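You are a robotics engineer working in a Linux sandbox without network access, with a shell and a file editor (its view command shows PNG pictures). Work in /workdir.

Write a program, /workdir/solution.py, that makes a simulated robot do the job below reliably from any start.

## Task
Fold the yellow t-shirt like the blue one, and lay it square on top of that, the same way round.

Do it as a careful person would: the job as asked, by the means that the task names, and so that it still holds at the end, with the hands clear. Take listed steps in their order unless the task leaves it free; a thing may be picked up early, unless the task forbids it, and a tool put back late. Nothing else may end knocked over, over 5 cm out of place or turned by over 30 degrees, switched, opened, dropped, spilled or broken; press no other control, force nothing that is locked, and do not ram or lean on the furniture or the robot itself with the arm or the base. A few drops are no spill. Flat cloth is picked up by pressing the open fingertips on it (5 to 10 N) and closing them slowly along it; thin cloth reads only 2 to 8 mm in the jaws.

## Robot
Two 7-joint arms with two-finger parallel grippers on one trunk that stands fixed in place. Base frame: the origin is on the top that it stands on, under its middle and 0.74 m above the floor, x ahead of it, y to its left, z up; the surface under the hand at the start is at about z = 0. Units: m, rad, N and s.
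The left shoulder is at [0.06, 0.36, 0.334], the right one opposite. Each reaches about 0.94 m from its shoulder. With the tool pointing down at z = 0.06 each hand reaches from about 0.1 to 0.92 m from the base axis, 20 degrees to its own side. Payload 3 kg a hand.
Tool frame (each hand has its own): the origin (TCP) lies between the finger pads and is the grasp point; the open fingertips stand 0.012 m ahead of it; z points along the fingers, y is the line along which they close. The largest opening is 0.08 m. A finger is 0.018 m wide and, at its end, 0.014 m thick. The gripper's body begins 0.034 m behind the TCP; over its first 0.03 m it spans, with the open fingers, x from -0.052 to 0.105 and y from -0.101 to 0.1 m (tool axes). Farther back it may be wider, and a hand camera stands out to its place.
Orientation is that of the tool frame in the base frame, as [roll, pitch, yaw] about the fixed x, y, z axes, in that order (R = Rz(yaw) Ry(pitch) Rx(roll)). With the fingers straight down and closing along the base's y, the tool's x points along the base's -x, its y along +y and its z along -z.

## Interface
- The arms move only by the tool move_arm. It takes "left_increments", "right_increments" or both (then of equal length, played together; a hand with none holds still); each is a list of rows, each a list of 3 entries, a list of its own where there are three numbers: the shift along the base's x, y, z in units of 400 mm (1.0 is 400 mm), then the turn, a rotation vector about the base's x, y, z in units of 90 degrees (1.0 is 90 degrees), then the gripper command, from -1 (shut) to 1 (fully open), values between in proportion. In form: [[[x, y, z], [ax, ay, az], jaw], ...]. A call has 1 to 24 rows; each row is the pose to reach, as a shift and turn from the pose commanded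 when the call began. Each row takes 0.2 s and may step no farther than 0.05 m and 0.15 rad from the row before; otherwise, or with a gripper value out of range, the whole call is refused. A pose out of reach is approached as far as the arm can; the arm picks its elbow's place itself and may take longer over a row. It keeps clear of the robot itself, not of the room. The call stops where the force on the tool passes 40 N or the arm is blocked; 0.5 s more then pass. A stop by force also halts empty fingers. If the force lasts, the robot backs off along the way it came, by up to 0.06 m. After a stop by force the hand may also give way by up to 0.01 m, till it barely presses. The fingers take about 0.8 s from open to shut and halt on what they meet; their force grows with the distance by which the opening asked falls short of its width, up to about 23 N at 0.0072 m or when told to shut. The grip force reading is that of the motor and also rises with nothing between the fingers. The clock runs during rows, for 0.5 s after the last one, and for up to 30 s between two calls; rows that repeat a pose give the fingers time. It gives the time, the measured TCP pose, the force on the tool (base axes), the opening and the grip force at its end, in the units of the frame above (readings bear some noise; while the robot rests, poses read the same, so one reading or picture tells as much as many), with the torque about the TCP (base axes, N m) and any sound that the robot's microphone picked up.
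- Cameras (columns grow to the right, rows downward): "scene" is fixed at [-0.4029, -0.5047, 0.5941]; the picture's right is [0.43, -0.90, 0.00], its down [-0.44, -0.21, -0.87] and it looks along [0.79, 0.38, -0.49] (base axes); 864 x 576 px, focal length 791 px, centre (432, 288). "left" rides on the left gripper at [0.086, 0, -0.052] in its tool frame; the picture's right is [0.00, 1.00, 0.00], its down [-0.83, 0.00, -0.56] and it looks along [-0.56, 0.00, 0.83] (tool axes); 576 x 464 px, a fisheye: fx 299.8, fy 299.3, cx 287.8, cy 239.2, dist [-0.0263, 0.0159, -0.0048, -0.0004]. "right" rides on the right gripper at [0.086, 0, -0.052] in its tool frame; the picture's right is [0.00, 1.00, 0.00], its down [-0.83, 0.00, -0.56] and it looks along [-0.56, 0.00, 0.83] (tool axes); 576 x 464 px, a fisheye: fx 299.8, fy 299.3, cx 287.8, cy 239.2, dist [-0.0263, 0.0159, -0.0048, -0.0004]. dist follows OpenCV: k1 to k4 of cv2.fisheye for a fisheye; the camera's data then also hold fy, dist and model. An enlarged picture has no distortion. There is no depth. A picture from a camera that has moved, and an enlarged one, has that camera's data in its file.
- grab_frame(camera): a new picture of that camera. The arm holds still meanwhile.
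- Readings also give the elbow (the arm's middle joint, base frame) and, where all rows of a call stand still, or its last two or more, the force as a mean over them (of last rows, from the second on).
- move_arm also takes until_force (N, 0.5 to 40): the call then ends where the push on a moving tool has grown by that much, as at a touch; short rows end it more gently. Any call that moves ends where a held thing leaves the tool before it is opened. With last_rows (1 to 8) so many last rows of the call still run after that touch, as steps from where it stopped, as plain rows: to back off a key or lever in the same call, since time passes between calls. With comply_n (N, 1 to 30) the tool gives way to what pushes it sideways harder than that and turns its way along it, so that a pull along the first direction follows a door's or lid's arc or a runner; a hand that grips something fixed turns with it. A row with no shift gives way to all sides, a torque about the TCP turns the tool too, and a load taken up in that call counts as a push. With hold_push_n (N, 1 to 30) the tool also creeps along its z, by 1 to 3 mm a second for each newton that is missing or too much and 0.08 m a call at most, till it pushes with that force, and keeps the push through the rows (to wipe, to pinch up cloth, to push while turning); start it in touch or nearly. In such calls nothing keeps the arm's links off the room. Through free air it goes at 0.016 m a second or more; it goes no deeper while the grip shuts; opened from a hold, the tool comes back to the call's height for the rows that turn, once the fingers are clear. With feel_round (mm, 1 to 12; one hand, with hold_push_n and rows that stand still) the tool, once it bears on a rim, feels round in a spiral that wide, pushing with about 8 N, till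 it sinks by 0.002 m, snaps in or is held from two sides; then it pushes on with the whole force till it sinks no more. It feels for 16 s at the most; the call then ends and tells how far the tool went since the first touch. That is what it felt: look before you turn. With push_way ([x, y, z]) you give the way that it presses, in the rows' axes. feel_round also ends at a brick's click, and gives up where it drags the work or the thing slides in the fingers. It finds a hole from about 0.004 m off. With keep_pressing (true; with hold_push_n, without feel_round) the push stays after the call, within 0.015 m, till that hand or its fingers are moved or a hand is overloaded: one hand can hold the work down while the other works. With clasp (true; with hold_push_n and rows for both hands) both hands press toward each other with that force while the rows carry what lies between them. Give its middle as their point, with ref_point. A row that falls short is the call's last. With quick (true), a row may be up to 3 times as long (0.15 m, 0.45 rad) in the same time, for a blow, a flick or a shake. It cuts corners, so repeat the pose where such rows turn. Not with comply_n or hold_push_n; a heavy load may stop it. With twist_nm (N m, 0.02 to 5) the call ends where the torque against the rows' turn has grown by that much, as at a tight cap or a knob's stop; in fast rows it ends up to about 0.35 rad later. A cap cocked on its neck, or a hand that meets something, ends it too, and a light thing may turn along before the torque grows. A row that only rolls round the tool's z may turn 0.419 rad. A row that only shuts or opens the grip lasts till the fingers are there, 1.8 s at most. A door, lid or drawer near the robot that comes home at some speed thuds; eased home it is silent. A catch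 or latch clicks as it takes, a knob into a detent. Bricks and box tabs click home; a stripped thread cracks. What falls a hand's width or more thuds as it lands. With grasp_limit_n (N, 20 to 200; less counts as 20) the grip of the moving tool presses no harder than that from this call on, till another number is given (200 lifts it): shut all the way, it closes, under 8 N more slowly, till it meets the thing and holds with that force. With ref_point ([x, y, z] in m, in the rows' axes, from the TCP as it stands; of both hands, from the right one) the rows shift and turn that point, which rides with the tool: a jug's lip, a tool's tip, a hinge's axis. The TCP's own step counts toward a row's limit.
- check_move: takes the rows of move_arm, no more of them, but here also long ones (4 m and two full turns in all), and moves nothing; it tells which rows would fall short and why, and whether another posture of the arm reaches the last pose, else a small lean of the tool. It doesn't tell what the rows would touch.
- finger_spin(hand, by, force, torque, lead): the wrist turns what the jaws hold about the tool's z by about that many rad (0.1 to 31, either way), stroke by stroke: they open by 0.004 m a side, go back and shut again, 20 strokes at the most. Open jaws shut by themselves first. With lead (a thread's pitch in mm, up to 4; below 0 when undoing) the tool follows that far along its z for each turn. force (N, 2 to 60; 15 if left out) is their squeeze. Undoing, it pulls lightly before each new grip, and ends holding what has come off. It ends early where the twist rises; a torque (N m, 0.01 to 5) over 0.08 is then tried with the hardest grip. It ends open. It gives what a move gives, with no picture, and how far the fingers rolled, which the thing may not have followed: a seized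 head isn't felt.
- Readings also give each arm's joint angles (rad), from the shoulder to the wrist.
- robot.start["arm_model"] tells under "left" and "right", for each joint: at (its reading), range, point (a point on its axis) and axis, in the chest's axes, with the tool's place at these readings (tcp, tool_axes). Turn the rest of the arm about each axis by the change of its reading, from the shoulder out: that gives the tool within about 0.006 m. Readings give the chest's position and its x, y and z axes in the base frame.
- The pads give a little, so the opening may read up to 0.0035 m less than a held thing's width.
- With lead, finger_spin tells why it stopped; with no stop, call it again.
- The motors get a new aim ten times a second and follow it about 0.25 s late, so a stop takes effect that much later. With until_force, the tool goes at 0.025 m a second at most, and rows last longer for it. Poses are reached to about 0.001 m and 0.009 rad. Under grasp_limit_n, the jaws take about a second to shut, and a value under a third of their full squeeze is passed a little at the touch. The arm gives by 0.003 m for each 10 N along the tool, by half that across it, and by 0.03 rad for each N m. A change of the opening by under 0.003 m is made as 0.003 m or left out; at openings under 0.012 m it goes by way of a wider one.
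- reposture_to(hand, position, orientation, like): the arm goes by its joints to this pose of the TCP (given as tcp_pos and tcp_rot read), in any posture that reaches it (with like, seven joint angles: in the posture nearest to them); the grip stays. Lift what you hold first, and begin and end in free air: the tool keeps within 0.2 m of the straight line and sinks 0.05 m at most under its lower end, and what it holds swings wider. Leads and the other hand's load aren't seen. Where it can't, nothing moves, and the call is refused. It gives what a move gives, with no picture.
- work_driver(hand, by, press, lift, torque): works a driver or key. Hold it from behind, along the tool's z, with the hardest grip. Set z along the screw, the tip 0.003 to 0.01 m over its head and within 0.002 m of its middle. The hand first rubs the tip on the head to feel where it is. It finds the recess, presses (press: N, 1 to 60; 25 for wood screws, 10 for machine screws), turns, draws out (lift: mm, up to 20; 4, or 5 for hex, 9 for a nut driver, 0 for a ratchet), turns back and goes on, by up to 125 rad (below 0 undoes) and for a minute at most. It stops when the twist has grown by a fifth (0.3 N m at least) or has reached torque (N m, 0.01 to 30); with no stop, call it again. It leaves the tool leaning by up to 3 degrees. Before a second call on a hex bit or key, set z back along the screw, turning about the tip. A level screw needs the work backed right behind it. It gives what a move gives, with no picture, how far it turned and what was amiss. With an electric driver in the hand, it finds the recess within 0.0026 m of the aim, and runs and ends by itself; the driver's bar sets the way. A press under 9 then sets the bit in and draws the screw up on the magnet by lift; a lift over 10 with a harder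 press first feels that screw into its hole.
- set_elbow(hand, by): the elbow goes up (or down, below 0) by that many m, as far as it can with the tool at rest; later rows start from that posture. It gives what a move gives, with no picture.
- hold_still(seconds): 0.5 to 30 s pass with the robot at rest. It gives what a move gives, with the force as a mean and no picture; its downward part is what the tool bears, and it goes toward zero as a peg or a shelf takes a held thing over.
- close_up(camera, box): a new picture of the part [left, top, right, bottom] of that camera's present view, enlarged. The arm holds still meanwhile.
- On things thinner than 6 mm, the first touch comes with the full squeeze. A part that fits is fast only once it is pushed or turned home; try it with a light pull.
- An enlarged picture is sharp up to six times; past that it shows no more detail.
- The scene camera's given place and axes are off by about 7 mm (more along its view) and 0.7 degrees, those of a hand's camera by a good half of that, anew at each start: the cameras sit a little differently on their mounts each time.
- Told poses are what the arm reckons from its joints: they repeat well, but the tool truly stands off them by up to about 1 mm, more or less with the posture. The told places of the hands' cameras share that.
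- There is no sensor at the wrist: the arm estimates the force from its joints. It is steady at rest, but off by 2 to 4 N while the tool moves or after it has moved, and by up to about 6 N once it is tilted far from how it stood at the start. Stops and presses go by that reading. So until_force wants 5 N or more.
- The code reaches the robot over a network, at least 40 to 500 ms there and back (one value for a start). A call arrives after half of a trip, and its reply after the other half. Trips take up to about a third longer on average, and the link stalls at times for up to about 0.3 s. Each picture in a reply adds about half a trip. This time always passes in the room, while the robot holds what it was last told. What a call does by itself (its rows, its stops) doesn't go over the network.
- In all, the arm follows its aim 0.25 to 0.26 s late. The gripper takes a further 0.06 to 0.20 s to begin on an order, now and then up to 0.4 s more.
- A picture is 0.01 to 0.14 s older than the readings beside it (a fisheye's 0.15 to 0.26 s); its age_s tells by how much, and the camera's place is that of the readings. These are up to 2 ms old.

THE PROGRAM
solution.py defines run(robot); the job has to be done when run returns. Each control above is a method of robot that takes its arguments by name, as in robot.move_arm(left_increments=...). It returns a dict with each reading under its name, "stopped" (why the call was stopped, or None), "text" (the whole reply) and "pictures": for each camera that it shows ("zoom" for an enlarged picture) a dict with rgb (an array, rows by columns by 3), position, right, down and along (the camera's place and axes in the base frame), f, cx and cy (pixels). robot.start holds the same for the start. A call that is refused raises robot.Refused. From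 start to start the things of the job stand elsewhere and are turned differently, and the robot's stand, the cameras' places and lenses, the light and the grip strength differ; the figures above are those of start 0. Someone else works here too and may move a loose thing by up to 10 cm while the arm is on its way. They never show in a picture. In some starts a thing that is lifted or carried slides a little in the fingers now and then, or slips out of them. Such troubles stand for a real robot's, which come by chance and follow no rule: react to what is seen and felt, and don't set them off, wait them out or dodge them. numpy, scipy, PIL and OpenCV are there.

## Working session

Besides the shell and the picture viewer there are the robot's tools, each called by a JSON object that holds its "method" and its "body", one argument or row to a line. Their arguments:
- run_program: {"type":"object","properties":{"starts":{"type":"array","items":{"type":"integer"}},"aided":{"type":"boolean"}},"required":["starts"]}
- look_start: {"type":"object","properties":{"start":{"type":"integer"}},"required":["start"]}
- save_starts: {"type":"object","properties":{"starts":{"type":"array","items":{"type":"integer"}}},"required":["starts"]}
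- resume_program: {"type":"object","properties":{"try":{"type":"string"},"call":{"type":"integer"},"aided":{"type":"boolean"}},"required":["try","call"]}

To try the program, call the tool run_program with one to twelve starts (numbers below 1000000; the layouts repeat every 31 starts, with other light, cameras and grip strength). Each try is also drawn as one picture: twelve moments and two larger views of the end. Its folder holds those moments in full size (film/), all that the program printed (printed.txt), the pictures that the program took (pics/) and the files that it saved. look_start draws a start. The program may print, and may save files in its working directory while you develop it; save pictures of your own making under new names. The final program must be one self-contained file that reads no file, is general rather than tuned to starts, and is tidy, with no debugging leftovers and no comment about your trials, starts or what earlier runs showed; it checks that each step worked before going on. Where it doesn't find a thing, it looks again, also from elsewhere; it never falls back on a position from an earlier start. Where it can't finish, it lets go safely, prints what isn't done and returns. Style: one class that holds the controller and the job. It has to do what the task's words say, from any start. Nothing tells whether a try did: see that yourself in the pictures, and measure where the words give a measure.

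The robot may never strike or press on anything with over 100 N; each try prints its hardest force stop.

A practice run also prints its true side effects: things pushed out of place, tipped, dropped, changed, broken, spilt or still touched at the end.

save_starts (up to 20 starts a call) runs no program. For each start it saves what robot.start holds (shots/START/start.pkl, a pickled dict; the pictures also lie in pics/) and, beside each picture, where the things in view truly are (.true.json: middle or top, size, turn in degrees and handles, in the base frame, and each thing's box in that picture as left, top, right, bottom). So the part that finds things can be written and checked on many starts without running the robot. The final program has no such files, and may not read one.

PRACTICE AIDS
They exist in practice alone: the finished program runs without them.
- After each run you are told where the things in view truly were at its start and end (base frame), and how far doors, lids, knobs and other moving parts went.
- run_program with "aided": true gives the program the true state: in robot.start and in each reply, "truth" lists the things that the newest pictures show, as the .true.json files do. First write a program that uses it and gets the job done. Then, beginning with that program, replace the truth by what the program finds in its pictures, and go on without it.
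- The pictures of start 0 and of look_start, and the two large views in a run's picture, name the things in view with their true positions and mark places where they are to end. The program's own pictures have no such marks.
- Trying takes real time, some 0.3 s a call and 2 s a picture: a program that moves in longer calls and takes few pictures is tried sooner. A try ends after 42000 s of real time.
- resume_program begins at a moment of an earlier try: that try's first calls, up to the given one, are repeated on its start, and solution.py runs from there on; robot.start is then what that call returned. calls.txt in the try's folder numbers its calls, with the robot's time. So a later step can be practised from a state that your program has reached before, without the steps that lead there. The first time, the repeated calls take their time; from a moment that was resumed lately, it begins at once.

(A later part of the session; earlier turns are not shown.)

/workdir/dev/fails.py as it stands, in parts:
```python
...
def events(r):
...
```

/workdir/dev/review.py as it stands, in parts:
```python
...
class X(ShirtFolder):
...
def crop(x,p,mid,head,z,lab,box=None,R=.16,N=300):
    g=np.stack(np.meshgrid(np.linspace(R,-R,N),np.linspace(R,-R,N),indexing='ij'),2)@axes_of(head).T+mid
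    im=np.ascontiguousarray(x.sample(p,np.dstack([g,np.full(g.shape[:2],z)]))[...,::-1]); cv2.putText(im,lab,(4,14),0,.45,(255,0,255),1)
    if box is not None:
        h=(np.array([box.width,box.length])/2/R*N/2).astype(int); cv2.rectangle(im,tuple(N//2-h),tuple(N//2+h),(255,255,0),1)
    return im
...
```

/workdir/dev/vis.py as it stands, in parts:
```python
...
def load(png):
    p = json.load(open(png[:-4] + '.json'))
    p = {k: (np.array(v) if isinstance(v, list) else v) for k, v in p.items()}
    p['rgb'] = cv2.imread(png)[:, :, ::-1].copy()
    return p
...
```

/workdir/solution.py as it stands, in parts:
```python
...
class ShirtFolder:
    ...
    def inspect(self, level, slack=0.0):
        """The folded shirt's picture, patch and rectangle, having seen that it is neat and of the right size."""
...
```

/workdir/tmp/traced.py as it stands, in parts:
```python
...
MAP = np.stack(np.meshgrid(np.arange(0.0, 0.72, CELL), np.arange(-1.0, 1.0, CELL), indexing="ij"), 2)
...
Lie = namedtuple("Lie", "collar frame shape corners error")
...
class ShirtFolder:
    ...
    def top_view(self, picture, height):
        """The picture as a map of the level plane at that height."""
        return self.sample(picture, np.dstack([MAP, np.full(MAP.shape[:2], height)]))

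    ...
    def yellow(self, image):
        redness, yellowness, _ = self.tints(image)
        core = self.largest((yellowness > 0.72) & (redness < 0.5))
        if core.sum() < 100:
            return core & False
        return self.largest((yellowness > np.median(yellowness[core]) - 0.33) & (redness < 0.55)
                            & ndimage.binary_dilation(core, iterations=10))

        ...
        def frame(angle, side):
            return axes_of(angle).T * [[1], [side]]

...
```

View /workdir/tmp/a.png

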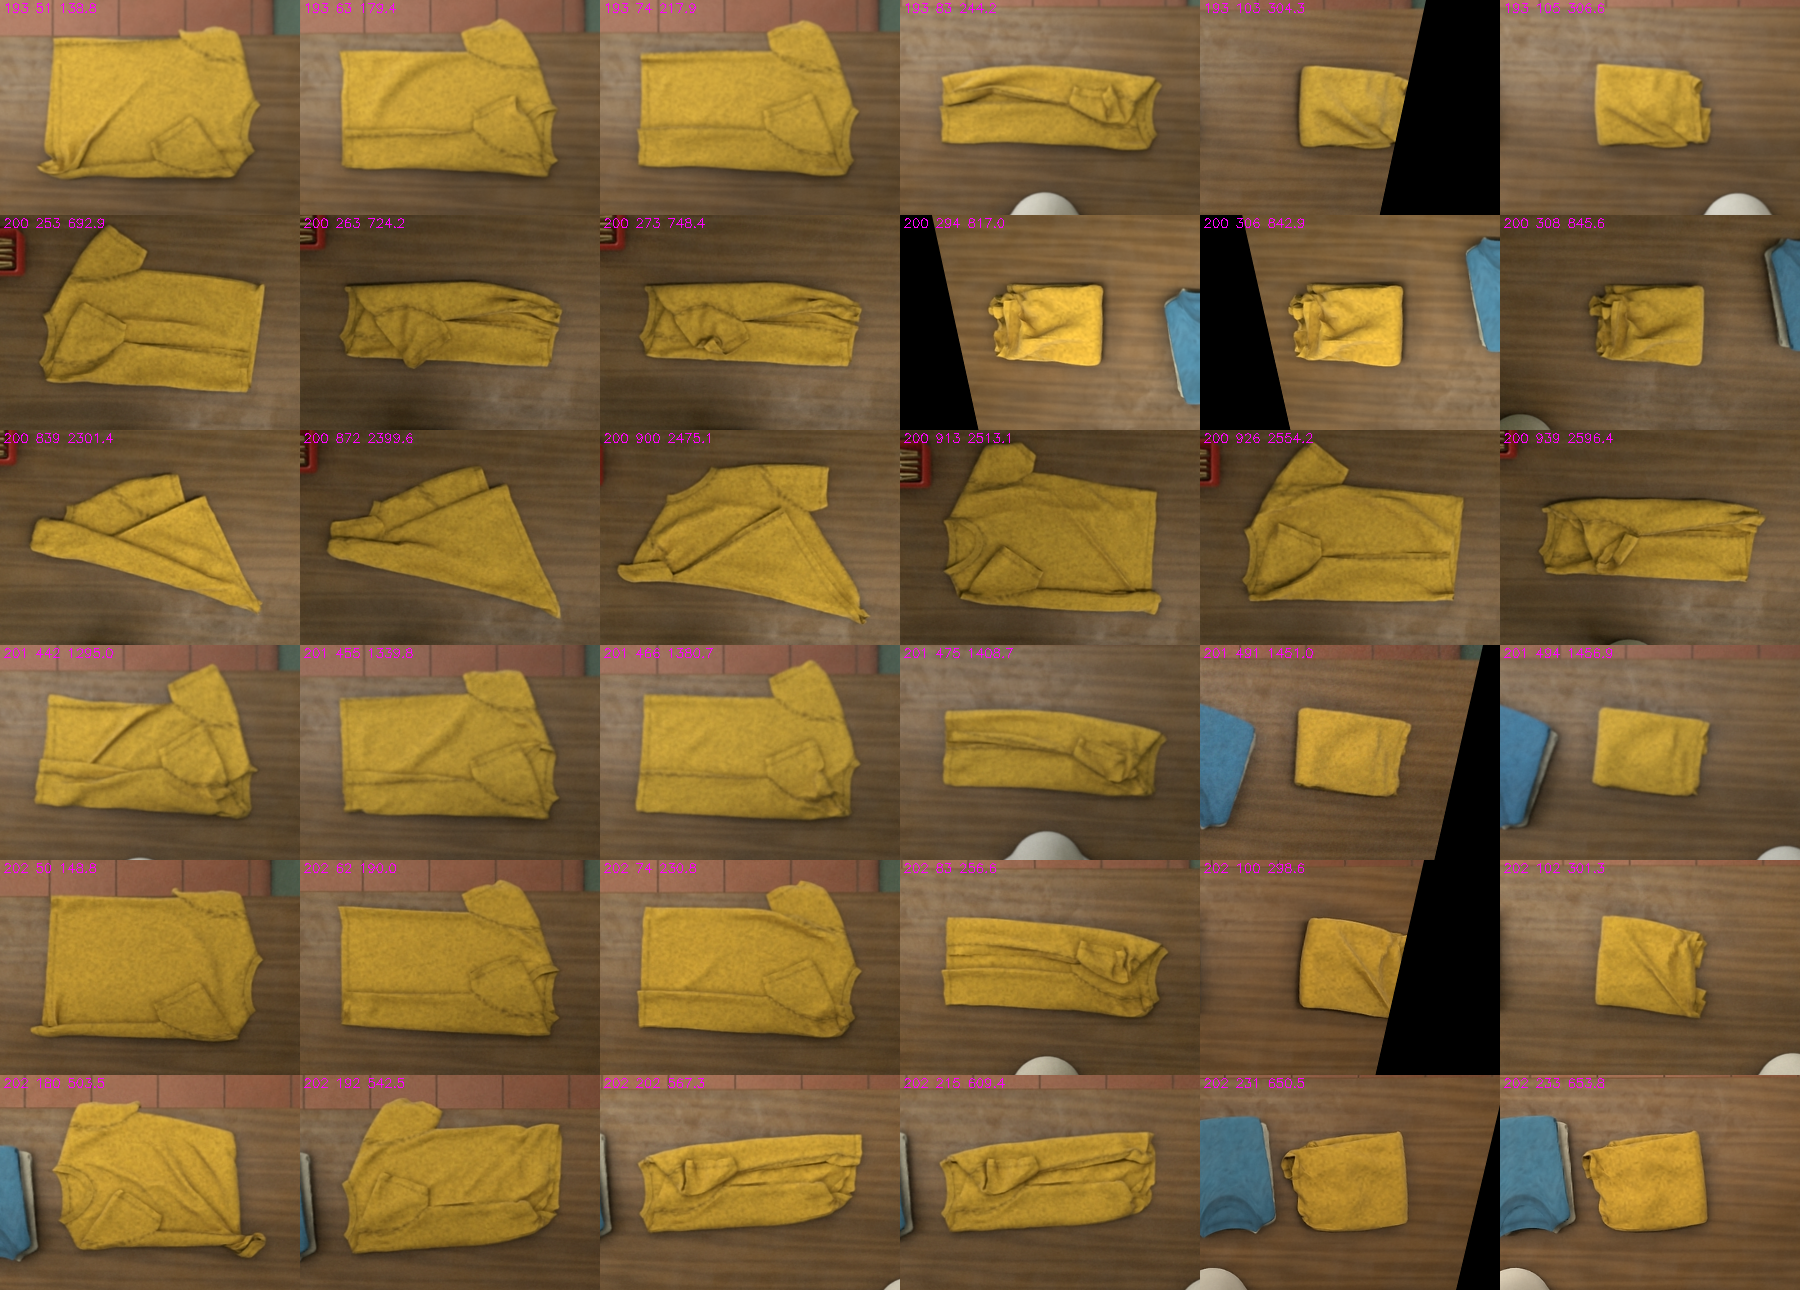

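```bash
cd /workdir; python - <<'EOF'
import sys; sys.path[:0]=['/workdir/dev']
from review import *
ims=[]
for s in (192,193,194,195,196,197,198,199,200,201,202,203):
    d=f'runs/058_start{s}'; f=sorted(glob.glob(d+'/pics/*_zoom.png'),key=lambda f:int(os.path.basename(f).split('_')[0]))[-1]
    x=X(); p=vis.load(f); m=x.yellow(x.top_view(p,.045)); c=MAP[m].mean(0)
    a=crop(x,p,c,0,.045,str(s),R=.18,N=240)
    e=cv2.imread(sorted(glob.glob(d+'/film/*.png'))[-1]); e=cv2.resize(e,(360,240),interpolation=cv2.INTER_AREA)
    ims.append(np.hstack([a,e]))
cv2.imwrite('tmp/a.png',np.vstack([np.hstack(ims[i:i+3]) for i in range(0,12,3)]))
EOF
for f in runs/03[3-7]*/log.txt runs/05[47]*/log.txt; do grep -E " lie shape| strip |TROUBLE" $f | awk -v r=$(echo $f | cut -d/ -f2 | sed s/start//) '/lie shape/{match($0,/error=[0-9.]*/); e=substr($0,RSTART+6,6); gsub(/[][]/," "); n=split($0,a," "); for(i=1;i<=n;i++) if(a[i]=="shape=") k=i; s=s" "e"/"a[k+6]"/"a[k+7]} /strip/{s=s" STRIP"} /TROUBLE/{s=s" T"} END{print r s}' | sed 's/0\././g'; done
```

```text
033_33 .015 /.386/.232 T .013 /.366/-.439 .008 /.41/.115 .011 /.408/-.639 T .01 f/.373/-.451 .01 f/.413/.142 T
033_40 .004 /.428/.071 .003 /.434/.04 .002 /.43/.026 STRIP
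033_47 .004 /.433/.095 .003 /.439/.03 STRIP T
033_55 .006 /.433/.098 .003 /.435/.083 .003 /.437/.052 STRIP T
033_56 .004 /.426/.141 .005 /.394/.055 .005 /.396/.045 .007 /.373/-.013 .006 /.371/.001 .005 /.37/-.012 T
033_60 .003 /.428/.073 .005 /.384/-.098 .007 /.373/.066 .005 /.381/-.113 .007 /.361/.015 .005 /.378/-.131 T
034_37 T .005 /.435/.02 .003 /.434/.053 .003 /.428/-.082 STRIP T
034_44 T T .029 /.403/.199 T
034_73 .004 /.427/.085 .002 /.438/.039 .003 /.436/.022 STRIP T T
034_86 .006 /.43/.106 T .005 /.429/.145 T .004 /.429/.105 .006 /.378/-.049 .007 /.402/.09 .009 /.358/-.065 .006 /.367/-.09 T
034_90 .004 /.444/.014 .003 /.435/-.038 .003 /.436/-.148 .003 /.428/-.155 .003 /.441/-.202 STRIP T T
034_91 .005 /.421/.046 .003 /.429/.022 STRIP
035_104 .005 /.432/.073 .003 /.426/.015 .004 /.435/-.078 STRIP T
035_64 .006 /.436/.161 .002 /.438/.05 .003 /.44/.006 STRIP T T
035_68 .016 /.335/.043 T
035_74 T .009 /.36/-.009 .005 /.452/.065 .005 /.383/-.237 .007 /.373/-.376 T
035_75 .033 /.325/.192 T
035_76 .025 /.368/.417 T
036_105 .003 /.439/-.072 .003 /.428/.018 .003 /.433/-.101 STRIP T
036_106 .028 /.323/.022 T
036_107 T
036_93 .004 /.439/.082 .003 /.435/-.022 STRIP T T
036_95 .004 /.432/.142 .003 /.438/.022 .003 /.438/.073 STRIP T T
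036_99 .004 /.42/-.089 .004 /.422/-.171 .004 /.422/-.113 STRIP T
037_137 .003 /.425/-.043 .003 /.422/-.013 .003 /.434/-.206 STRIP T
037_51 .005 /.435/.125 .005 /.41/-.05 .006 /.397/-.059 .005 /.392/-.264 T .022 /.362/.519 T
037_57 .005 /.427/.167 .003 /.426/-.057 STRIP T
037_62 T .004 /.425/.067 .002 /.43/.054 .002 /.436/.042 STRIP T T .027 /.347/.325 T
037_63 T T
037_65 .005 /.418/.156 .004 /.418/.073 .004 /.419/-.017 STRIP
037_69 .004 /.431/.214 .003 /.434/.008 STRIP T T
037_71 .004 /.438/.14 .003 /.437/.07 .002 /.44/.073 STRIP T
037_72 T T T T T T T T T
037_78 .004 /.418/.19 .002 /.43/.025 .002 /.429/.063 STRIP
037_84 .01 f/.378/.06 .003 /.434/.029 .003 /.432/.054 STRIP
037_89 .005 /.431/.174 .003 /.437/.056 .003 /.439/-.007 STRIP T T
054_101 .005 /.423/.229 .003 /.438/.022 .003 /.44/.088 STRIP T .024 /.342/.105 T
054_103 T .005 /.442/.099 .002 /.441/.06 STRIP T T T T
054_108 .004 /.423/.209 .002 /.439/-.005 .002 /.438/.07 STRIP T T .024 /.323/-.112 T
054_111 .003 /.434/.148 .002 /.436/.057 .002 /.436/.081 STRIP
054_112 .004 /.428/-.009 .003 /.431/.022 .003 /.44/-.159 STRIP T .005 /.423/.038 .008 /.387/-.194 .007 /.403/-.294
054_114 .005 /.426/.171 .003 /.437/.031 .002 /.439/.049 STRIP T .006 /.428/.07 .003 /.431/-.049 STRIP T
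054_116 .003 /.424/.148 .002 /.435/.061 .002 /.431/.061 STRIP
054_121 T .006 /.428/.053 .003 /.426/-.039 STRIP T STRIP T T T
054_130
054_136 T .009 /.402/-.016 .003 /.432/.017 .003 /.436/-.086 STRIP T
054_97 .004 /.411/.145 .005 /.428/.066 .004 /.428/-.052 STRIP T .015 /.363/.126 .004 /.438/.032 .003 /.437/.028 STRIP T
054_98 .004 /.421/.141 .003 /.435/.053 .003 /.436/.062 STRIP
057_124 .004 /.435/.216 .003 /.423/.016 STRIP
057_134 .003 /.435/.089 .003 /.431/.086 STRIP
057_143 .01 f/.413/-.036 T .008 /.404/-.092 .009 /.351/-.064 .011 /.362/.176 T T
057_152 T .003 /.429/.077 .003 /.427/.025 .004 /.431/-.016 STRIP T
057_161 .005 /.441/.057 .002 /.437/.022 STRIP T T T T
057_167 .004 /.431/.01 .005 /.4/-.179 .004 /.413/-.101 STRIP T .004 /.434/.124 .003 /.428/.025 .003 /.437/.006 STRIP
```

View /workdir/tmp/a.png

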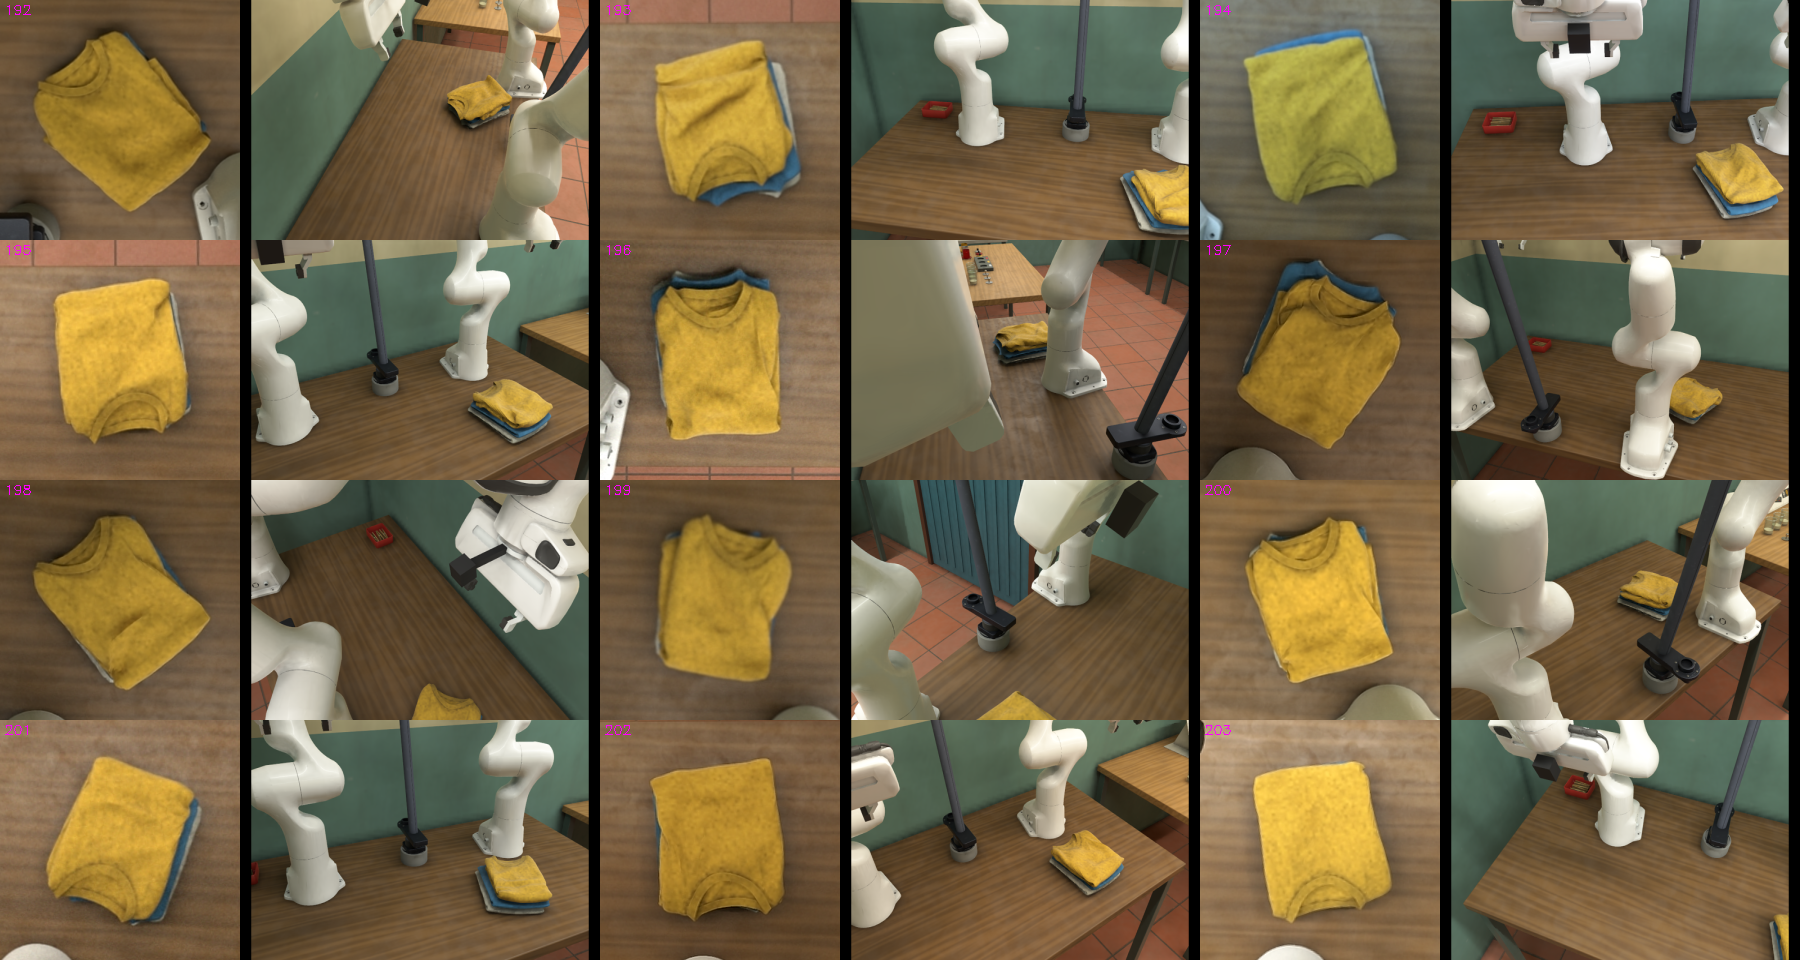

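View /workdir/runs/058_start198/film.png

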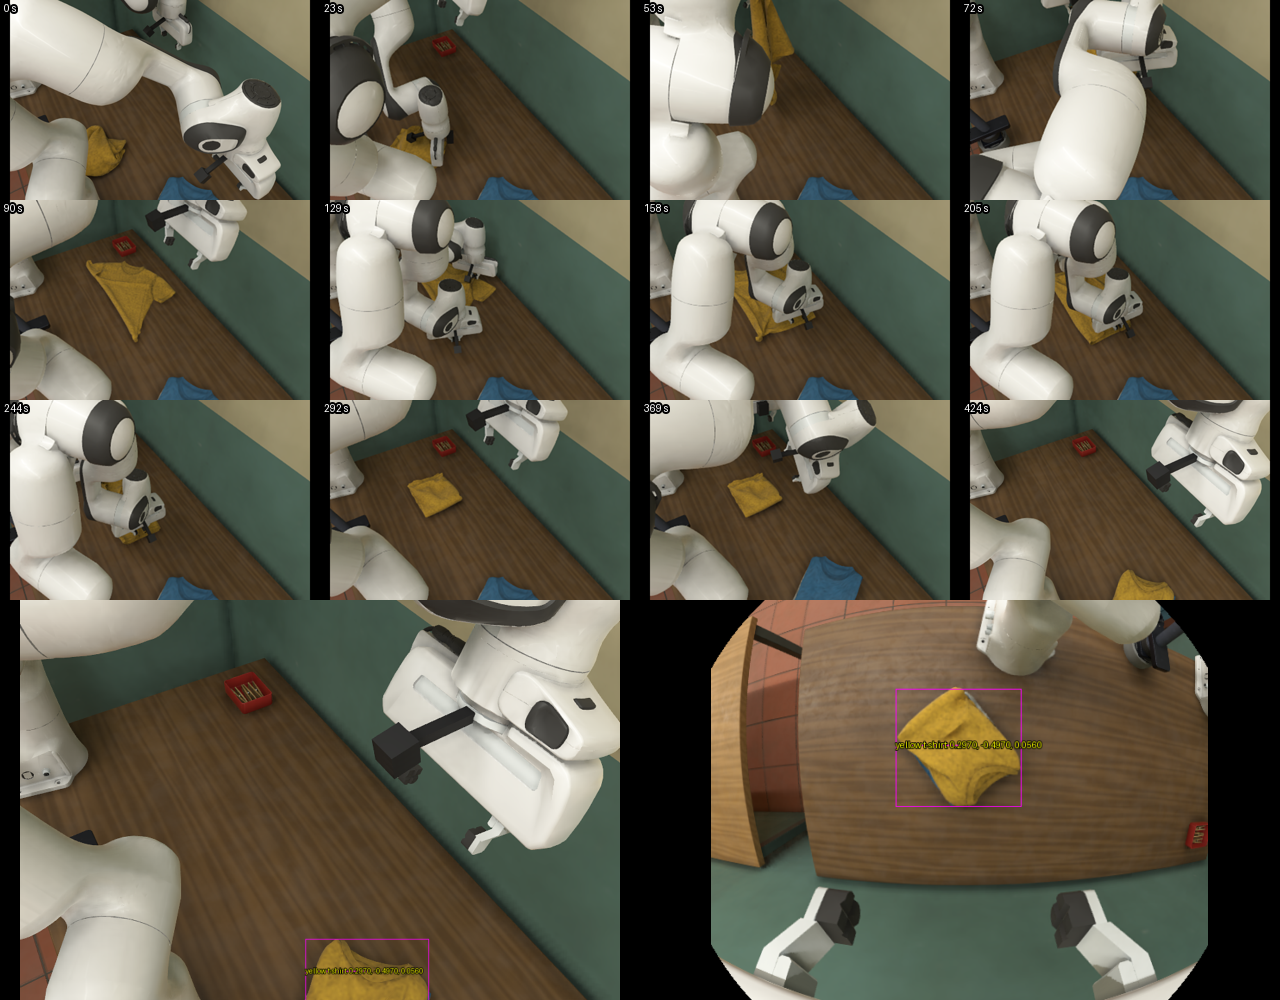

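```bash
cd /workdir; grep -E "pinched| lie |grips" runs/057_start143/log.txt | head -8 | cut -c1-250; python - <<'EOF'
import re,glob,numpy as np
rows=[]
for f in sorted(glob.glob('runs/03[2-7]*/log.txt')+glob.glob('runs/05[47]*/log.txt')):
    prev=None; w=None; hang=None
    for l in open(f):
        if ' lie shape' in l:
            sh=np.array(re.search(r'shape=\[([^]]*)\]',l)[1].split(),float); e=float(re.search(r'error=([\d.]+)',l)[1])
            if prev is not None and w: rows.append((f[5:-8].replace('start',''),prev,w,sh,e))
            prev=(sh,e); w=None
        elif 'pinched' in l: w=l
        elif ' strip ' in l or 'slanting' in l: prev=None
for r,(p,pe),w,sh,e in rows:
    if pe<0.0065 and p[5]>0.405:
        good=e<0.006 and min(sh[4:6])>.408
        ws=re.findall(r'w=([\d.]+)',w)
        if not good or p[0]>.095: print(r,'good' if good else 'BAD ',ws,np.round(p[[0,1,3,4,5]],3),np.round(sh[[1,3,5]],3))
EOF
```

```text
  31.3   169 pinched l:[0.36  0.13  0.52  0.002 0.356 0.   ] F[-0.1, 0.6, 1.1] w=0.08 q=[0.5, -0.4, 0.0, 1.9, 0.2, 1.9, 0.6] r:[ 0.119  0.063  0.015  3.767  0.012 -0.004] F[0.1, 0.0, 2.7] w=0.0046 q=[1.2, 0.4, 0.1, 2.6, -0.4, 0.1, -2.0]
  54.2   463 pinched l:[ 0.457  0.089  0.015 -2.084  0.007  0.011] F[-1.4, 0.6, 2.7] w=0.0036 q=[1.0, 0.5, -0.3, 2.4, 0.5, 0.3, -1.9] r:[ 0.409 -0.19   0.103  2.002  0.003 -0.002] F[-0.5, 0.6, 0.1] w=0.004 q=[0.3, 0.0, 0.1, 2.8, -0.0, 0.3, -1.5]
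  78.8   748 pinched l:[ 0.41   0.369  0.31  -2.004  0.    -0.004] F[-0.7, -0.2, 1.0] w=0.0036 q=[0.8, -0.8, -0.8, 2.7, -0.6, 1.2, -1.5] r:[ 0.36   0.175  0.017  1.418 -0.009  0.006] F[-1.9, 0.7, 5.8] w=0.0027 q=[0.7, 0.8, 0.4, 1.9, -0.5, 0.5, -0.1]
 127.8  1248 pinched l:[ 0.43   0.286  0.015  0.432  0.002 -0.   ] F[-2.3, -0.1, 6.0] w=0.0042 q=[0.2, 0.4, -0.0, 2.7, 0.1, 0.1, 0.6] r:[ 0.168  0.143  0.014  1.03  -0.002 -0.002] F[1.4, 0.2, 3.8] w=0.0048 q=[0.9, 0.6, 0.4, 2.3, -0.6, 0.4, 0.8]
 147.4  1480 lie shape=[ 0.117  0.134  0.142  0.115  0.344  0.413 -0.036  0.705] error=0.01 front=0.1
 147.4  1480 grips
 164.8  1560 pinched l:[ 0.422  0.52   0.015  1.592 -0.002 -0.002] F[0.3, 1.2, 5.1] w=0.0036 q=[-0.3, 0.4, -0.1, 2.7, 0.3, 0.1, 1.0] r:[ 0.377  0.19   0.016  1.323 -0.009  0.   ] F[-2.1, 0.6, 6.5] w=0.0023 q=[0.5, 0.9, 0.5, 1.8, -0.7, 0.7, 0.1]
 178.5  1730 lie shape=[ 0.113  0.129  0.14   0.126  0.357  0.404 -0.092  0.636] error=0.008 front=0.098
032_50 good ['0.0036', '0.0036'] [0.098 0.06  0.146 0.426 0.434] [0.107 0.138 0.443]
033_56 BAD  ['0.002', '0.0044'] [0.087 0.155 0.116 0.4   0.426] [0.102 0.173 0.394]
033_60 BAD  ['0.0024', '0.0042'] [0.086 0.131 0.137 0.421 0.428] [0.113 0.185 0.384]
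034_86 BAD  ['0.0022', '0.0042'] [0.097 0.146 0.101 0.381 0.43 ] [0.149 0.103 0.429]
034_86 BAD  ['0.0022', '0.0035'] [0.099 0.149 0.103 0.39  0.429] [0.158 0.099 0.429]
034_86 BAD  ['0.0029', '0.0048'] [0.097 0.158 0.099 0.397 0.429] [0.071 0.206 0.378]
035_74 BAD  ['0.0036', '0.0044'] [0.09  0.052 0.17  0.369 0.452] [0.122 0.158 0.383]
036_105 good ['0.0046', '0.0045'] [0.104 0.147 0.136 0.417 0.439] [0.073 0.174 0.428]
036_93 good ['0.0042', '0.0038'] [0.108 0.151 0.123 0.416 0.439] [0.066 0.182 0.435]
036_95 good ['0.004', '0.0033'] [0.108 0.145 0.135 0.419 0.432] [0.083 0.156 0.438]
036_99 good ['0.0043', '0.005'] [0.111 0.139 0.136 0.412 0.42 ] [0.09  0.14  0.422]
037_137 good ['0.0045', '0.0043'] [0.105 0.149 0.136 0.413 0.425] [0.068 0.16  0.422]
037_51 good ['0.004', '0.0048'] [0.106 0.123 0.093 0.404 0.435] [0.103 0.203 0.41 ]
037_51 BAD  ['0.0029', '0.0044'] [0.084 0.103 0.203 0.435 0.41 ] [0.071 0.159 0.397]
037_57 good ['0.0047', '0.0043'] [0.104 0.161 0.111 0.407 0.427] [0.076 0.174 0.426]
037_62 good ['0.0044', '0.0037'] [0.119 0.18  0.124 0.413 0.425] [0.054 0.183 0.43 ]
037_65 good ['0.0038', '0.0038'] [0.105 0.148 0.137 0.422 0.418] [0.033 0.172 0.418]
037_69 good ['0.0041', '0.0044'] [0.112 0.139 0.143 0.419 0.431] [0.088 0.134 0.434]
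037_71 good ['0.0044', '0.0039'] [0.103 0.162 0.13  0.398 0.438] [0.083 0.151 0.437]
037_78 good ['0.0047', '0.0042'] [0.103 0.137 0.123 0.41  0.418] [0.079 0.145 0.43 ]
037_89 good ['0.0043', '0.0043'] [0.115 0.162 0.125 0.385 0.431] [0.089 0.155 0.437]
054_101 good ['0.0038', '0.0038'] [0.11  0.168 0.131 0.407 0.423] [0.084 0.148 0.438]
054_103 good ['0.0038', '0.0038'] [0.104 0.164 0.113 0.418 0.442] [0.075 0.163 0.441]
054_108 good ['0.004', '0.0035'] [0.107 0.162 0.136 0.411 0.423] [0.071 0.155 0.439]
054_111 good ['0.0038', '0.0038'] [0.109 0.158 0.122 0.409 0.434] [0.069 0.163 0.436]
054_112 good ['0.0042', '0.0038'] [0.115 0.156 0.12  0.415 0.428] [0.083 0.157 0.431]
054_112 BAD  ['0.0046', '0.0032'] [0.107 0.153 0.1   0.397 0.423] [0.121 0.165 0.387]
054_114 good ['0.0043', '0.0041'] [0.104 0.145 0.13  0.395 0.426] [0.082 0.153 0.437]
054_114 good ['0.0041', '0.004'] [0.12  0.135 0.105 0.387 0.428] [0.078 0.129 0.431]
054_116 good ['0.0039', '0.0039'] [0.108 0.143 0.115 0.418 0.424] [0.074 0.154 0.435]
054_121 good ['0.0034', '0.0043'] [0.113 0.149 0.099 0.391 0.428] [0.071 0.168 0.426]
054_97 good ['0.004', '0.0033'] [0.098 0.145 0.148 0.433 0.411] [0.06  0.171 0.428]
057_124 good ['0.0039', '0.004'] [0.103 0.16  0.114 0.409 0.435] [0.068 0.177 0.423]
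057_134 good ['0.0037', '0.0045'] [0.102 0.137 0.138 0.422 0.435] [0.065 0.174 0.431]
057_152 good ['0.0045', '0.004'] [0.111 0.126 0.13  0.421 0.429] [0.064 0.164 0.427]
057_161 good ['0.0038', '0.0035'] [0.107 0.148 0.136 0.415 0.441] [0.079 0.155 0.437]
057_167 BAD  ['0.0038', '0.0027'] [0.111 0.138 0.138 0.417 0.431] [0.145 0.174 0.4  ]
057_167 good ['0.0039', '0.0041'] [0.105 0.158 0.112 0.383 0.434] [0.061 0.171 0.428]
```

```bash
cd /workdir; python - <<'EOF'
import sys; sys.path[:0]=['/workdir/dev']
from fails import *
import pickle
L={(r,n):Lie(*l) for r,n,k,l in pickle.load(open('tmp/l1.pkl','rb'))+pickle.load(open('tmp/l2.pkl','rb'))}
ims=[]; x=X()
for s,n in [(193,540),(193,550),(193,560),(193,829),(193,839),(199,55),(197,1073),(197,582),(193,51),(193,223),(192,427),(200,913)]:
    r=f'058_{s}'; calls,files,ev=events(r); p=vis.load(files[n]); l=L[r,n]
    im=crop(x,p,(l.corners[0]+l.corners[1])/2-0.07*l.frame[0],0,.004,f'{s} {n}',R=.16,N=450)
    g=im[...,1].astype(np.float32); m=np.median(g[150:300,150:300]); im=np.clip((im.astype(np.float32)-.55*m)*(200/(.6*m)),0,255).astype(np.uint8); ims.append(im)
cv2.imwrite('tmp/a.png',np.vstack([np.hstack(ims[i:i+4]) for i in range(0,12,4)]))
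# hem widths of every turn
rows=[]
for f in sorted(glob.glob('runs/03[3-7]*/log.txt')+glob.glob('runs/05[47]*/log.txt')):
    prev=None; w=None; neck=None; k=0
    for l in open(f):
        if ' slanting ' in l: neck=int(re.search(r'neck=(-?\d)',l)[1]) if 'neck=' in l else None; prev=None; k=0
        if ' lie shape' in l:
            sh=np.array(re.search(r'shape=\[([^]]*)\]',l)[1].split(),float); e=float(re.search(r'error=([\d.]+)',l)[1])
            good=e<0.006 and min(sh[4:6])>.408
            if prev is not None and w and neck and (k==1 or prev):
                ws=np.array(re.findall(r'w=([\d.]+)',w),float)[::neck]; rows.append((k==1,good,round(ws[1]*1e4),round(ws[0]*1e4)))
            prev=good; w=None; k+=1
        elif 'pinched' in l: w=l
for first in (True,False):
    for good in (True,False): print(first,good,'hem',sorted(r[2] for r in rows if r[:2]==(first,good)),'shoulder',sorted(r[3] for r in rows if r[:2]==(first,good)))
EOF
```

```text
True True hem [33, 34, 34, 35, 36, 36, 37, 38, 38, 38, 38, 38, 38, 38, 38, 39, 39, 40, 40, 40, 40, 40, 40, 40, 40, 41, 41, 41, 43, 43, 43, 43, 44, 44, 45, 45, 45, 46, 47, 48, 50] shoulder [32, 33, 33, 35, 36, 36, 37, 37, 37, 38, 38, 38, 38, 38, 38, 38, 38, 39, 39, 39, 39, 39, 40, 40, 40, 41, 41, 42, 42, 42, 42, 43, 43, 43, 43, 43, 44, 45, 45, 46, 47]
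True False hem [20, 22, 23, 24, 27, 32, 52] shoulder [36, 36, 38, 42, 42, 44, 46]
False True hem [28, 29, 32, 35, 35, 36, 38, 38, 38, 39, 39, 40, 40, 40, 40, 40, 40, 41, 41, 42, 42, 42, 42, 43, 44, 45, 46, 46, 50, 50, 51] shoulder [32, 33, 35, 36, 36, 38, 38, 38, 40, 40, 40, 40, 40, 42, 42, 42, 43, 43, 43, 43, 43, 43, 44, 45, 46, 46, 47, 48, 48, 50, 50]
False False hem [44] shoulder [29]
```

View /workdir/tmp/a.png

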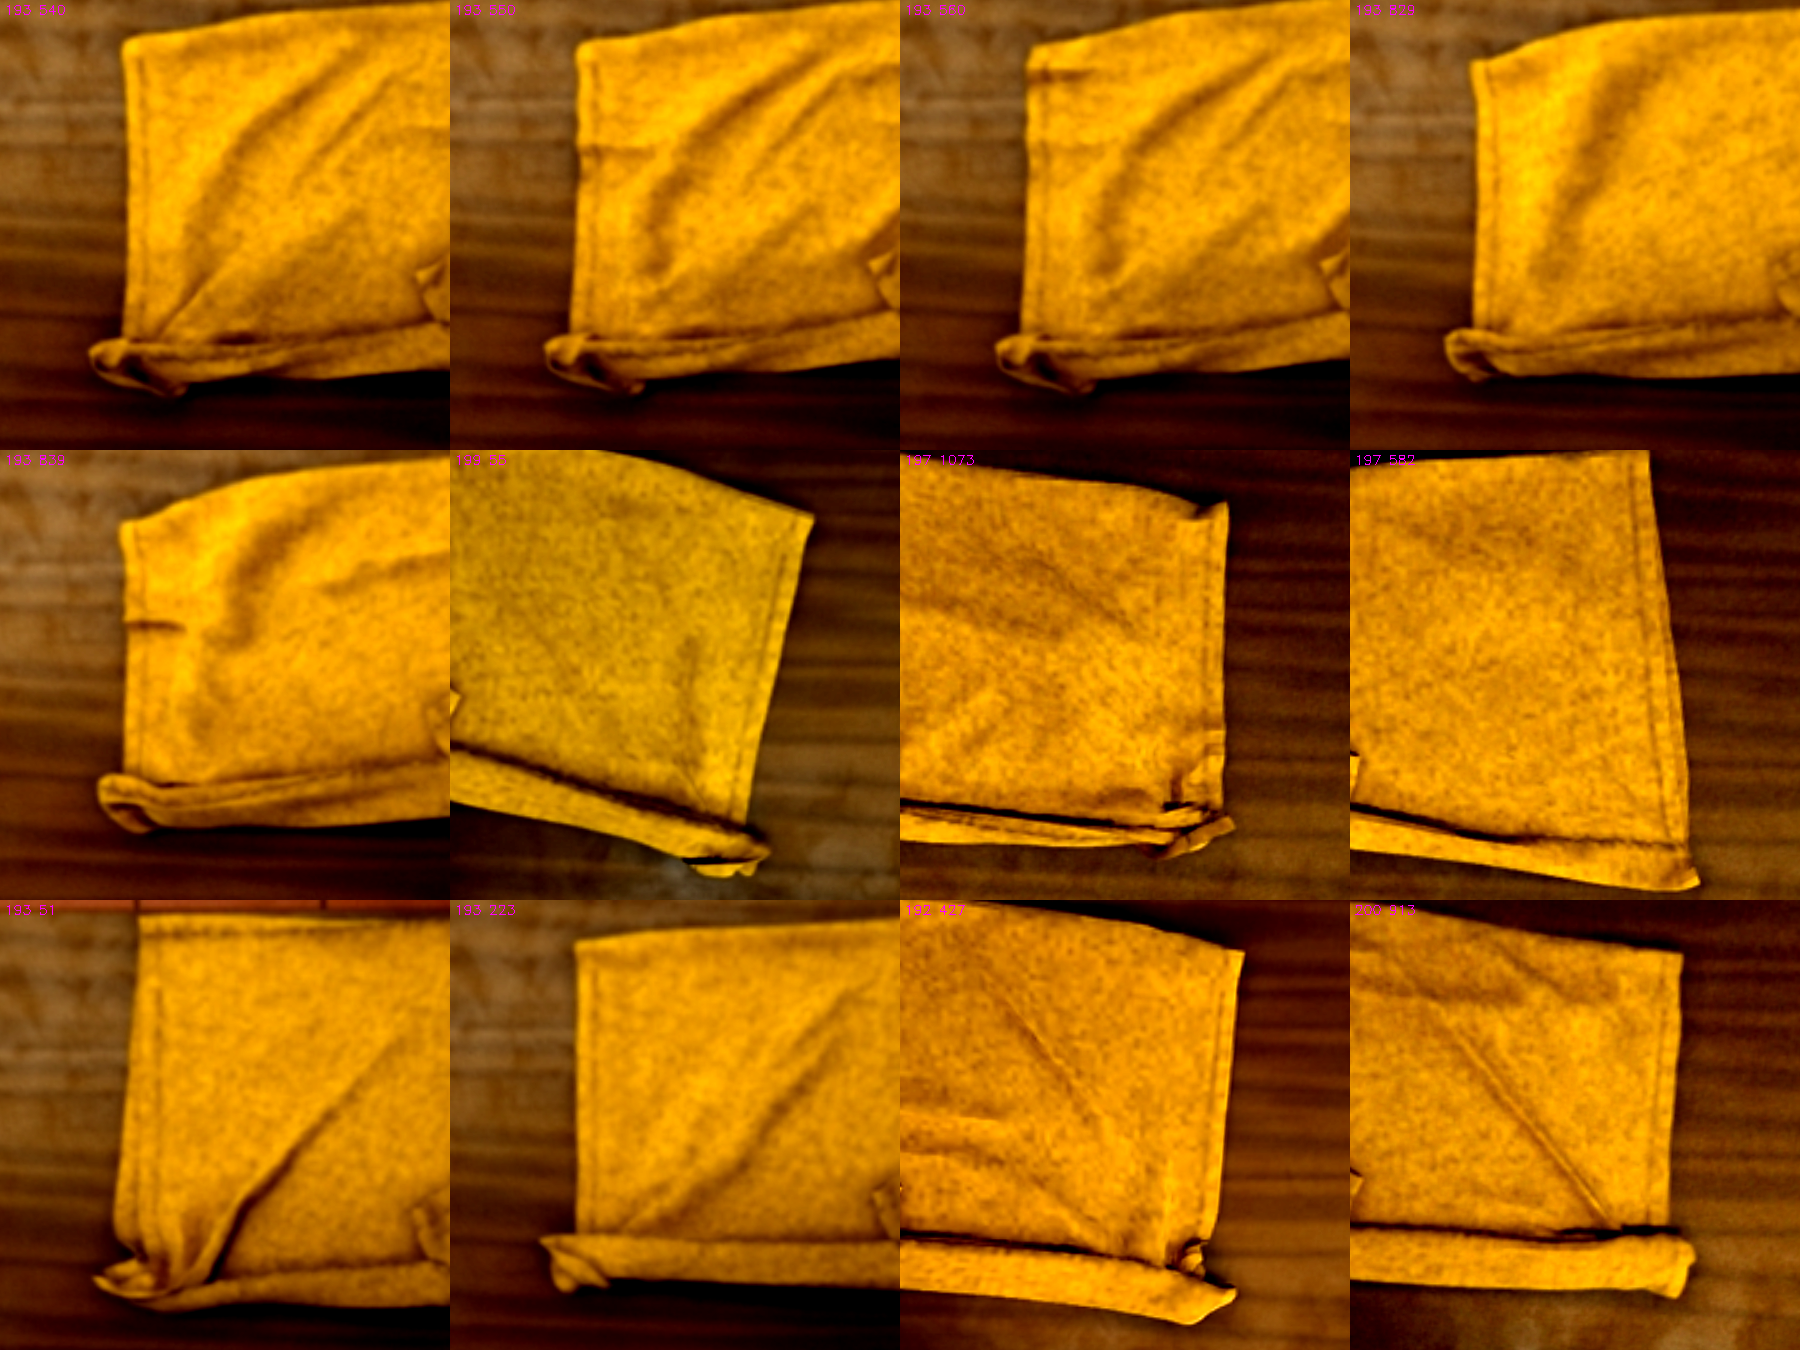

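```bash
cd /workdir; grep -h "end = self.pile.middle" runs/037_start57/solution.py runs/054_start97/solution.py runs/057_start124/solution.py; python - <<'EOF'
import sys; sys.path[:0]=['/workdir/dev']
from fails import *
import pickle
L={(r,n):Lie(*l) for r,n,k,l in pickle.load(open('tmp/l1.pkl','rb'))+pickle.load(open('tmp/l2.pkl','rb'))}
T=[l.split() for l in open('tmp/l1.txt').readlines()+open('tmp/l2.txt').readlines()]
x=X(); A=[];B=[]
for a,b in zip(T,T[1:]):
    if a[3]=='flat' and b[3]=='strip':
        r='058_'+a[0]; calls,files,ev=events(r); l=L[r,int(a[1])]; p=vis.load(files[int(b[1])]); m=x.yellow(x.top_view(p,.006))
        if l.shape[1]<.03: continue
        d,s=((MAP[m]-l.collar)@l.frame.T).T
        e=np.array([[-s[abs(d-k)<.005].min(),s[abs(d-k)<.005].max()] for k in (.05,.12,.21,.3,.38)])
        print(r[4:],a[1],l.shape[[0,1,2,3,6,7]],'near',e[:,0],'far',e[:,1],'w',e.sum(1)); A.append(l.shape); B.append(e)
A=np.array(A);B=np.array(B); print(B.mean(0).T,B.std(0).T,B.sum(2).mean(0),B.sum(2).std(0),sep='\n')
for k in range(5): print(k,[round(np.corrcoef(A[:,j],B[:,k].sum(1))[0,1],2) for j in range(8)], np.polyfit(A[:,0],B[:,k].sum(1),1)[0].round(2))
for s,n in [(193,105),(200,308),(201,494),(202,102),(202,233)]:
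    calls,files,ev=events(f'058_{s}'); x.p=vis.load(files[n]); x.collar=np.pi/2; x.pile=None; x.inspect(0); print(s,n,x.out['packet'])
EOF
```

```text
        end = self.pile.middle + ((bite - hang) / 2 - 0.01) * ahead
192 212 [0.081 0.068 0.162 0.172 0.051 0.897] near [0.086 0.081 0.076 0.069 0.063] far [0.057 0.07  0.082 0.095 0.101] w [0.143 0.152 0.158 0.164 0.163]
192 439 [0.084 0.067 0.16  0.167 0.029 0.922] near [0.083 0.077 0.078 0.072 0.065] far [0.078 0.086 0.095 0.105 0.109] w [0.162 0.163 0.173 0.177 0.173]
192 668 [ 0.088  0.07   0.162  0.165 -0.041  0.72 ] near [0.093 0.087 0.081 0.074 0.07 ] far [0.073 0.08  0.088 0.096 0.1  ] w [0.166 0.168 0.169 0.17  0.17 ]
193 74 [0.08  0.095 0.156 0.124 0.049 0.821] near [0.084 0.081 0.087 0.09  0.101] far [0.066 0.069 0.068 0.06  0.044] w [0.15  0.151 0.155 0.149 0.145]
193 246 [0.079 0.089 0.148 0.131 0.046 0.932] near [0.087 0.083 0.084 0.087 0.093] far [0.064 0.07  0.069 0.069 0.066] w [0.151 0.153 0.153 0.155 0.159]
193 351 [0.083 0.071 0.149 0.149 0.004 0.968] near [0.099 0.092 0.085 0.076 0.075] far [0.049 0.062 0.073 0.082 0.083] w [0.148 0.154 0.158 0.158 0.158]
193 708 [0.08  0.073 0.156 0.143 0.066 0.898] near [0.101 0.092 0.083 0.078 0.074] far [0.049 0.064 0.077 0.085 0.082] w [0.15  0.156 0.16  0.162 0.156]
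193 1054 [ 0.079  0.07   0.142  0.152 -0.07   1.073] near [0.092 0.089 0.079 0.074 0.074] far [0.058 0.071 0.077 0.084 0.084] w [0.15  0.16  0.156 0.158 0.158]
193 1180 [0.083 0.076 0.158 0.147 0.039 0.882] near [0.09  0.087 0.085 0.08  0.08 ] far [0.065 0.072 0.082 0.086 0.088] w [0.154 0.158 0.166 0.166 0.168]
193 1369 [0.082 0.079 0.158 0.142 0.027 0.831] near [0.09  0.086 0.08  0.081 0.08 ] far [0.062 0.07  0.078 0.085 0.088] w [0.152 0.156 0.158 0.166 0.168]
194 182 [0.088 0.073 0.155 0.145 0.02  0.829] near [0.088 0.084 0.081 0.079 0.079] far [0.078 0.088 0.091 0.089 0.081] w [0.166 0.172 0.172 0.168 0.16 ]
195 98 [ 0.087  0.087  0.159  0.154 -0.004  0.847] near [0.087 0.087 0.085 0.085 0.093] far [0.074 0.079 0.081 0.08  0.076] w [0.161 0.167 0.167 0.165 0.169]
195 248 [ 0.084  0.077  0.151  0.155 -0.045  0.951] near [0.087 0.087 0.081 0.079 0.081] far [0.073 0.079 0.079 0.079 0.079] w [0.16  0.166 0.16  0.158 0.16 ]
196 87 [ 0.091  0.068  0.164  0.174 -0.137  0.817] near [0.088 0.086 0.08  0.074 0.072] far [0.071 0.078 0.086 0.093 0.095] w [0.159 0.165 0.167 0.167 0.167]
198 80 [0.09  0.1   0.15  0.138 0.052 0.844] near [0.089 0.093 0.096 0.1   0.101] far [0.073 0.077 0.076 0.076 0.065] w [0.162 0.17  0.172 0.176 0.166]
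199 401 [ 0.088  0.084  0.154  0.145 -0.033  0.902] near [0.089 0.091 0.09  0.089 0.083] far [0.073 0.074 0.072 0.074 0.076] w [0.162 0.165 0.162 0.164 0.159]
197 69 [0.084 0.075 0.16  0.174 0.049 0.92 ] near [0.082 0.08  0.08  0.076 0.074] far [0.067 0.078 0.086 0.095 0.097] w [0.148 0.158 0.166 0.17  0.17 ]
197 871 [ 0.09   0.091  0.161  0.156 -0.145  0.69 ] near [0.095 0.092 0.091 0.094 0.088] far [0.073 0.075 0.08  0.082 0.08 ] w [0.168 0.166 0.17  0.176 0.168]
197 1429 [ 0.081  0.109  0.144  0.126 -0.195  0.679] near [0.087 0.085 0.093 0.098 0.105] far [0.079 0.082 0.075 0.074 0.066] w [0.166 0.167 0.169 0.173 0.171]
200 253 [0.081 0.065 0.16  0.151 0.069 0.916] near [0.083 0.08  0.075 0.072 0.067] far [0.063 0.071 0.084 0.086 0.076] w [0.145 0.151 0.16  0.158 0.143]
200 752 [ 0.083  0.08   0.159  0.154 -0.008  0.855] near [0.086 0.087 0.082 0.081 0.082] far [0.067 0.071 0.079 0.082 0.069] w [0.153 0.159 0.161 0.163 0.15 ]
200 926 [0.088 0.061 0.153 0.147 0.036 0.979] near [0.092 0.085 0.083 0.082 0.079] far [0.059 0.068 0.072 0.079 0.074] w [0.151 0.153 0.155 0.161 0.153]
200 1065 [ 0.077  0.061  0.153  0.168 -0.083  0.842] near [0.073 0.077 0.075 0.066 0.062] far [0.071 0.079 0.085 0.097 0.107] w [0.145 0.156 0.159 0.163 0.169]
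201 75 [0.081 0.096 0.151 0.124 0.083 0.832] near [0.088 0.083 0.085 0.089 0.093] far [0.061 0.066 0.071 0.069 0.065] w [0.149 0.149 0.156 0.159 0.158]
201 466 [0.075 0.111 0.151 0.122 0.064 0.985] near [0.088 0.094 0.097 0.104 0.113] far [0.05  0.054 0.058 0.05  0.039] w [0.138 0.148 0.156 0.154 0.152]
201 571 [0.083 0.075 0.151 0.146 0.052 0.932] near [0.096 0.09  0.085 0.077 0.079] far [0.052 0.062 0.071 0.08  0.079] w [0.148 0.152 0.156 0.156 0.158]
202 74 [0.089 0.105 0.154 0.131 0.001 0.798] near [0.098 0.095 0.097 0.101 0.105] far [0.061 0.07  0.072 0.071 0.069] w [0.16  0.165 0.169 0.172 0.174]
202 192 [ 0.088  0.059  0.159  0.162 -0.01   0.811] near [0.081 0.079 0.074 0.07  0.054] far [0.077 0.089 0.096 0.102 0.104] w [0.158 0.168 0.17  0.172 0.158]
202 310 [0.09  0.084 0.151 0.136 0.02  0.732] near [0.089 0.088 0.087 0.087 0.088] far [0.073 0.082 0.08  0.081 0.077] w [0.163 0.169 0.167 0.169 0.165]
203 75 [0.084 0.089 0.154 0.13  0.    0.758] near [0.089 0.083 0.082 0.089 0.091] far [0.075 0.08  0.079 0.076 0.07 ] w [0.164 0.163 0.161 0.165 0.161]
[[0.089 0.086 0.084 0.082 0.082]
 [0.066 0.074 0.079 0.082 0.08 ]]
[[0.006 0.005 0.006 0.01  0.014]
 [0.009 0.008 0.008 0.012 0.016]]
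[0.155 0.16  0.163 0.164 0.162]
[0.008 0.007 0.006 0.007 0.008]
0 [np.float64(0.74), np.float64(0.17), np.float64(0.1), np.float64(0.0), np.float64(0.01), np.float64(0.05), np.float64(-0.51), np.float64(-0.65)] 1.37
1 [np.float64(0.75), np.float64(0.03), np.float64(0.1), np.float64(0.2), np.float64(0.07), np.float64(0.01), np.float64(-0.5), np.float64(-0.51)] 1.25
2 [np.float64(0.68), np.float64(0.03), np.float64(0.35), np.float64(0.3), np.float64(0.08), np.float64(0.19), np.float64(-0.35), np.float64(-0.56)] 0.97
3 [np.float64(0.63), np.float64(-0.0), np.float64(0.33), np.float64(0.34), np.float64(-0.02), np.float64(0.2), np.float64(-0.36), np.float64(-0.55)] 1.04
4 [np.float64(0.37), np.float64(0.08), np.float64(0.15), np.float64(0.31), np.float64(0.29), np.float64(-0.01), np.float64(-0.4), np.float64(-0.4)] 0.68
193 105 {'box': array([ 0.301, -0.193,  1.537,  0.213,  0.151]), 'over': np.float64(0.01060502944577757), 'fill': np.float64(1.000027135374088)}
200 308 {'box': array([0.312, 0.101, 1.538, 0.207, 0.15 ]), 'over': np.float64(0.01691032248046888), 'fill': np.float64(1.0237867742388163)}
201 494 {'box': array([ 0.312, -0.094,  1.438,  0.207,  0.153]), 'over': np.float64(0.005573986318319277), 'fill': np.float64(1.0188515247824066)}
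202 102 {'box': array([ 0.303, -0.076,  1.434,  0.2  ,  0.173]), 'over': np.float64(0.018151344916553958), 'fill': np.float64(1.0210002074999536)}
202 233 {'box': array([0.298, 0.09 , 1.694, 0.212, 0.182]), 'over': np.float64(0.02013411775090565), 'fill': np.float64(1.0099113942273283)}
```

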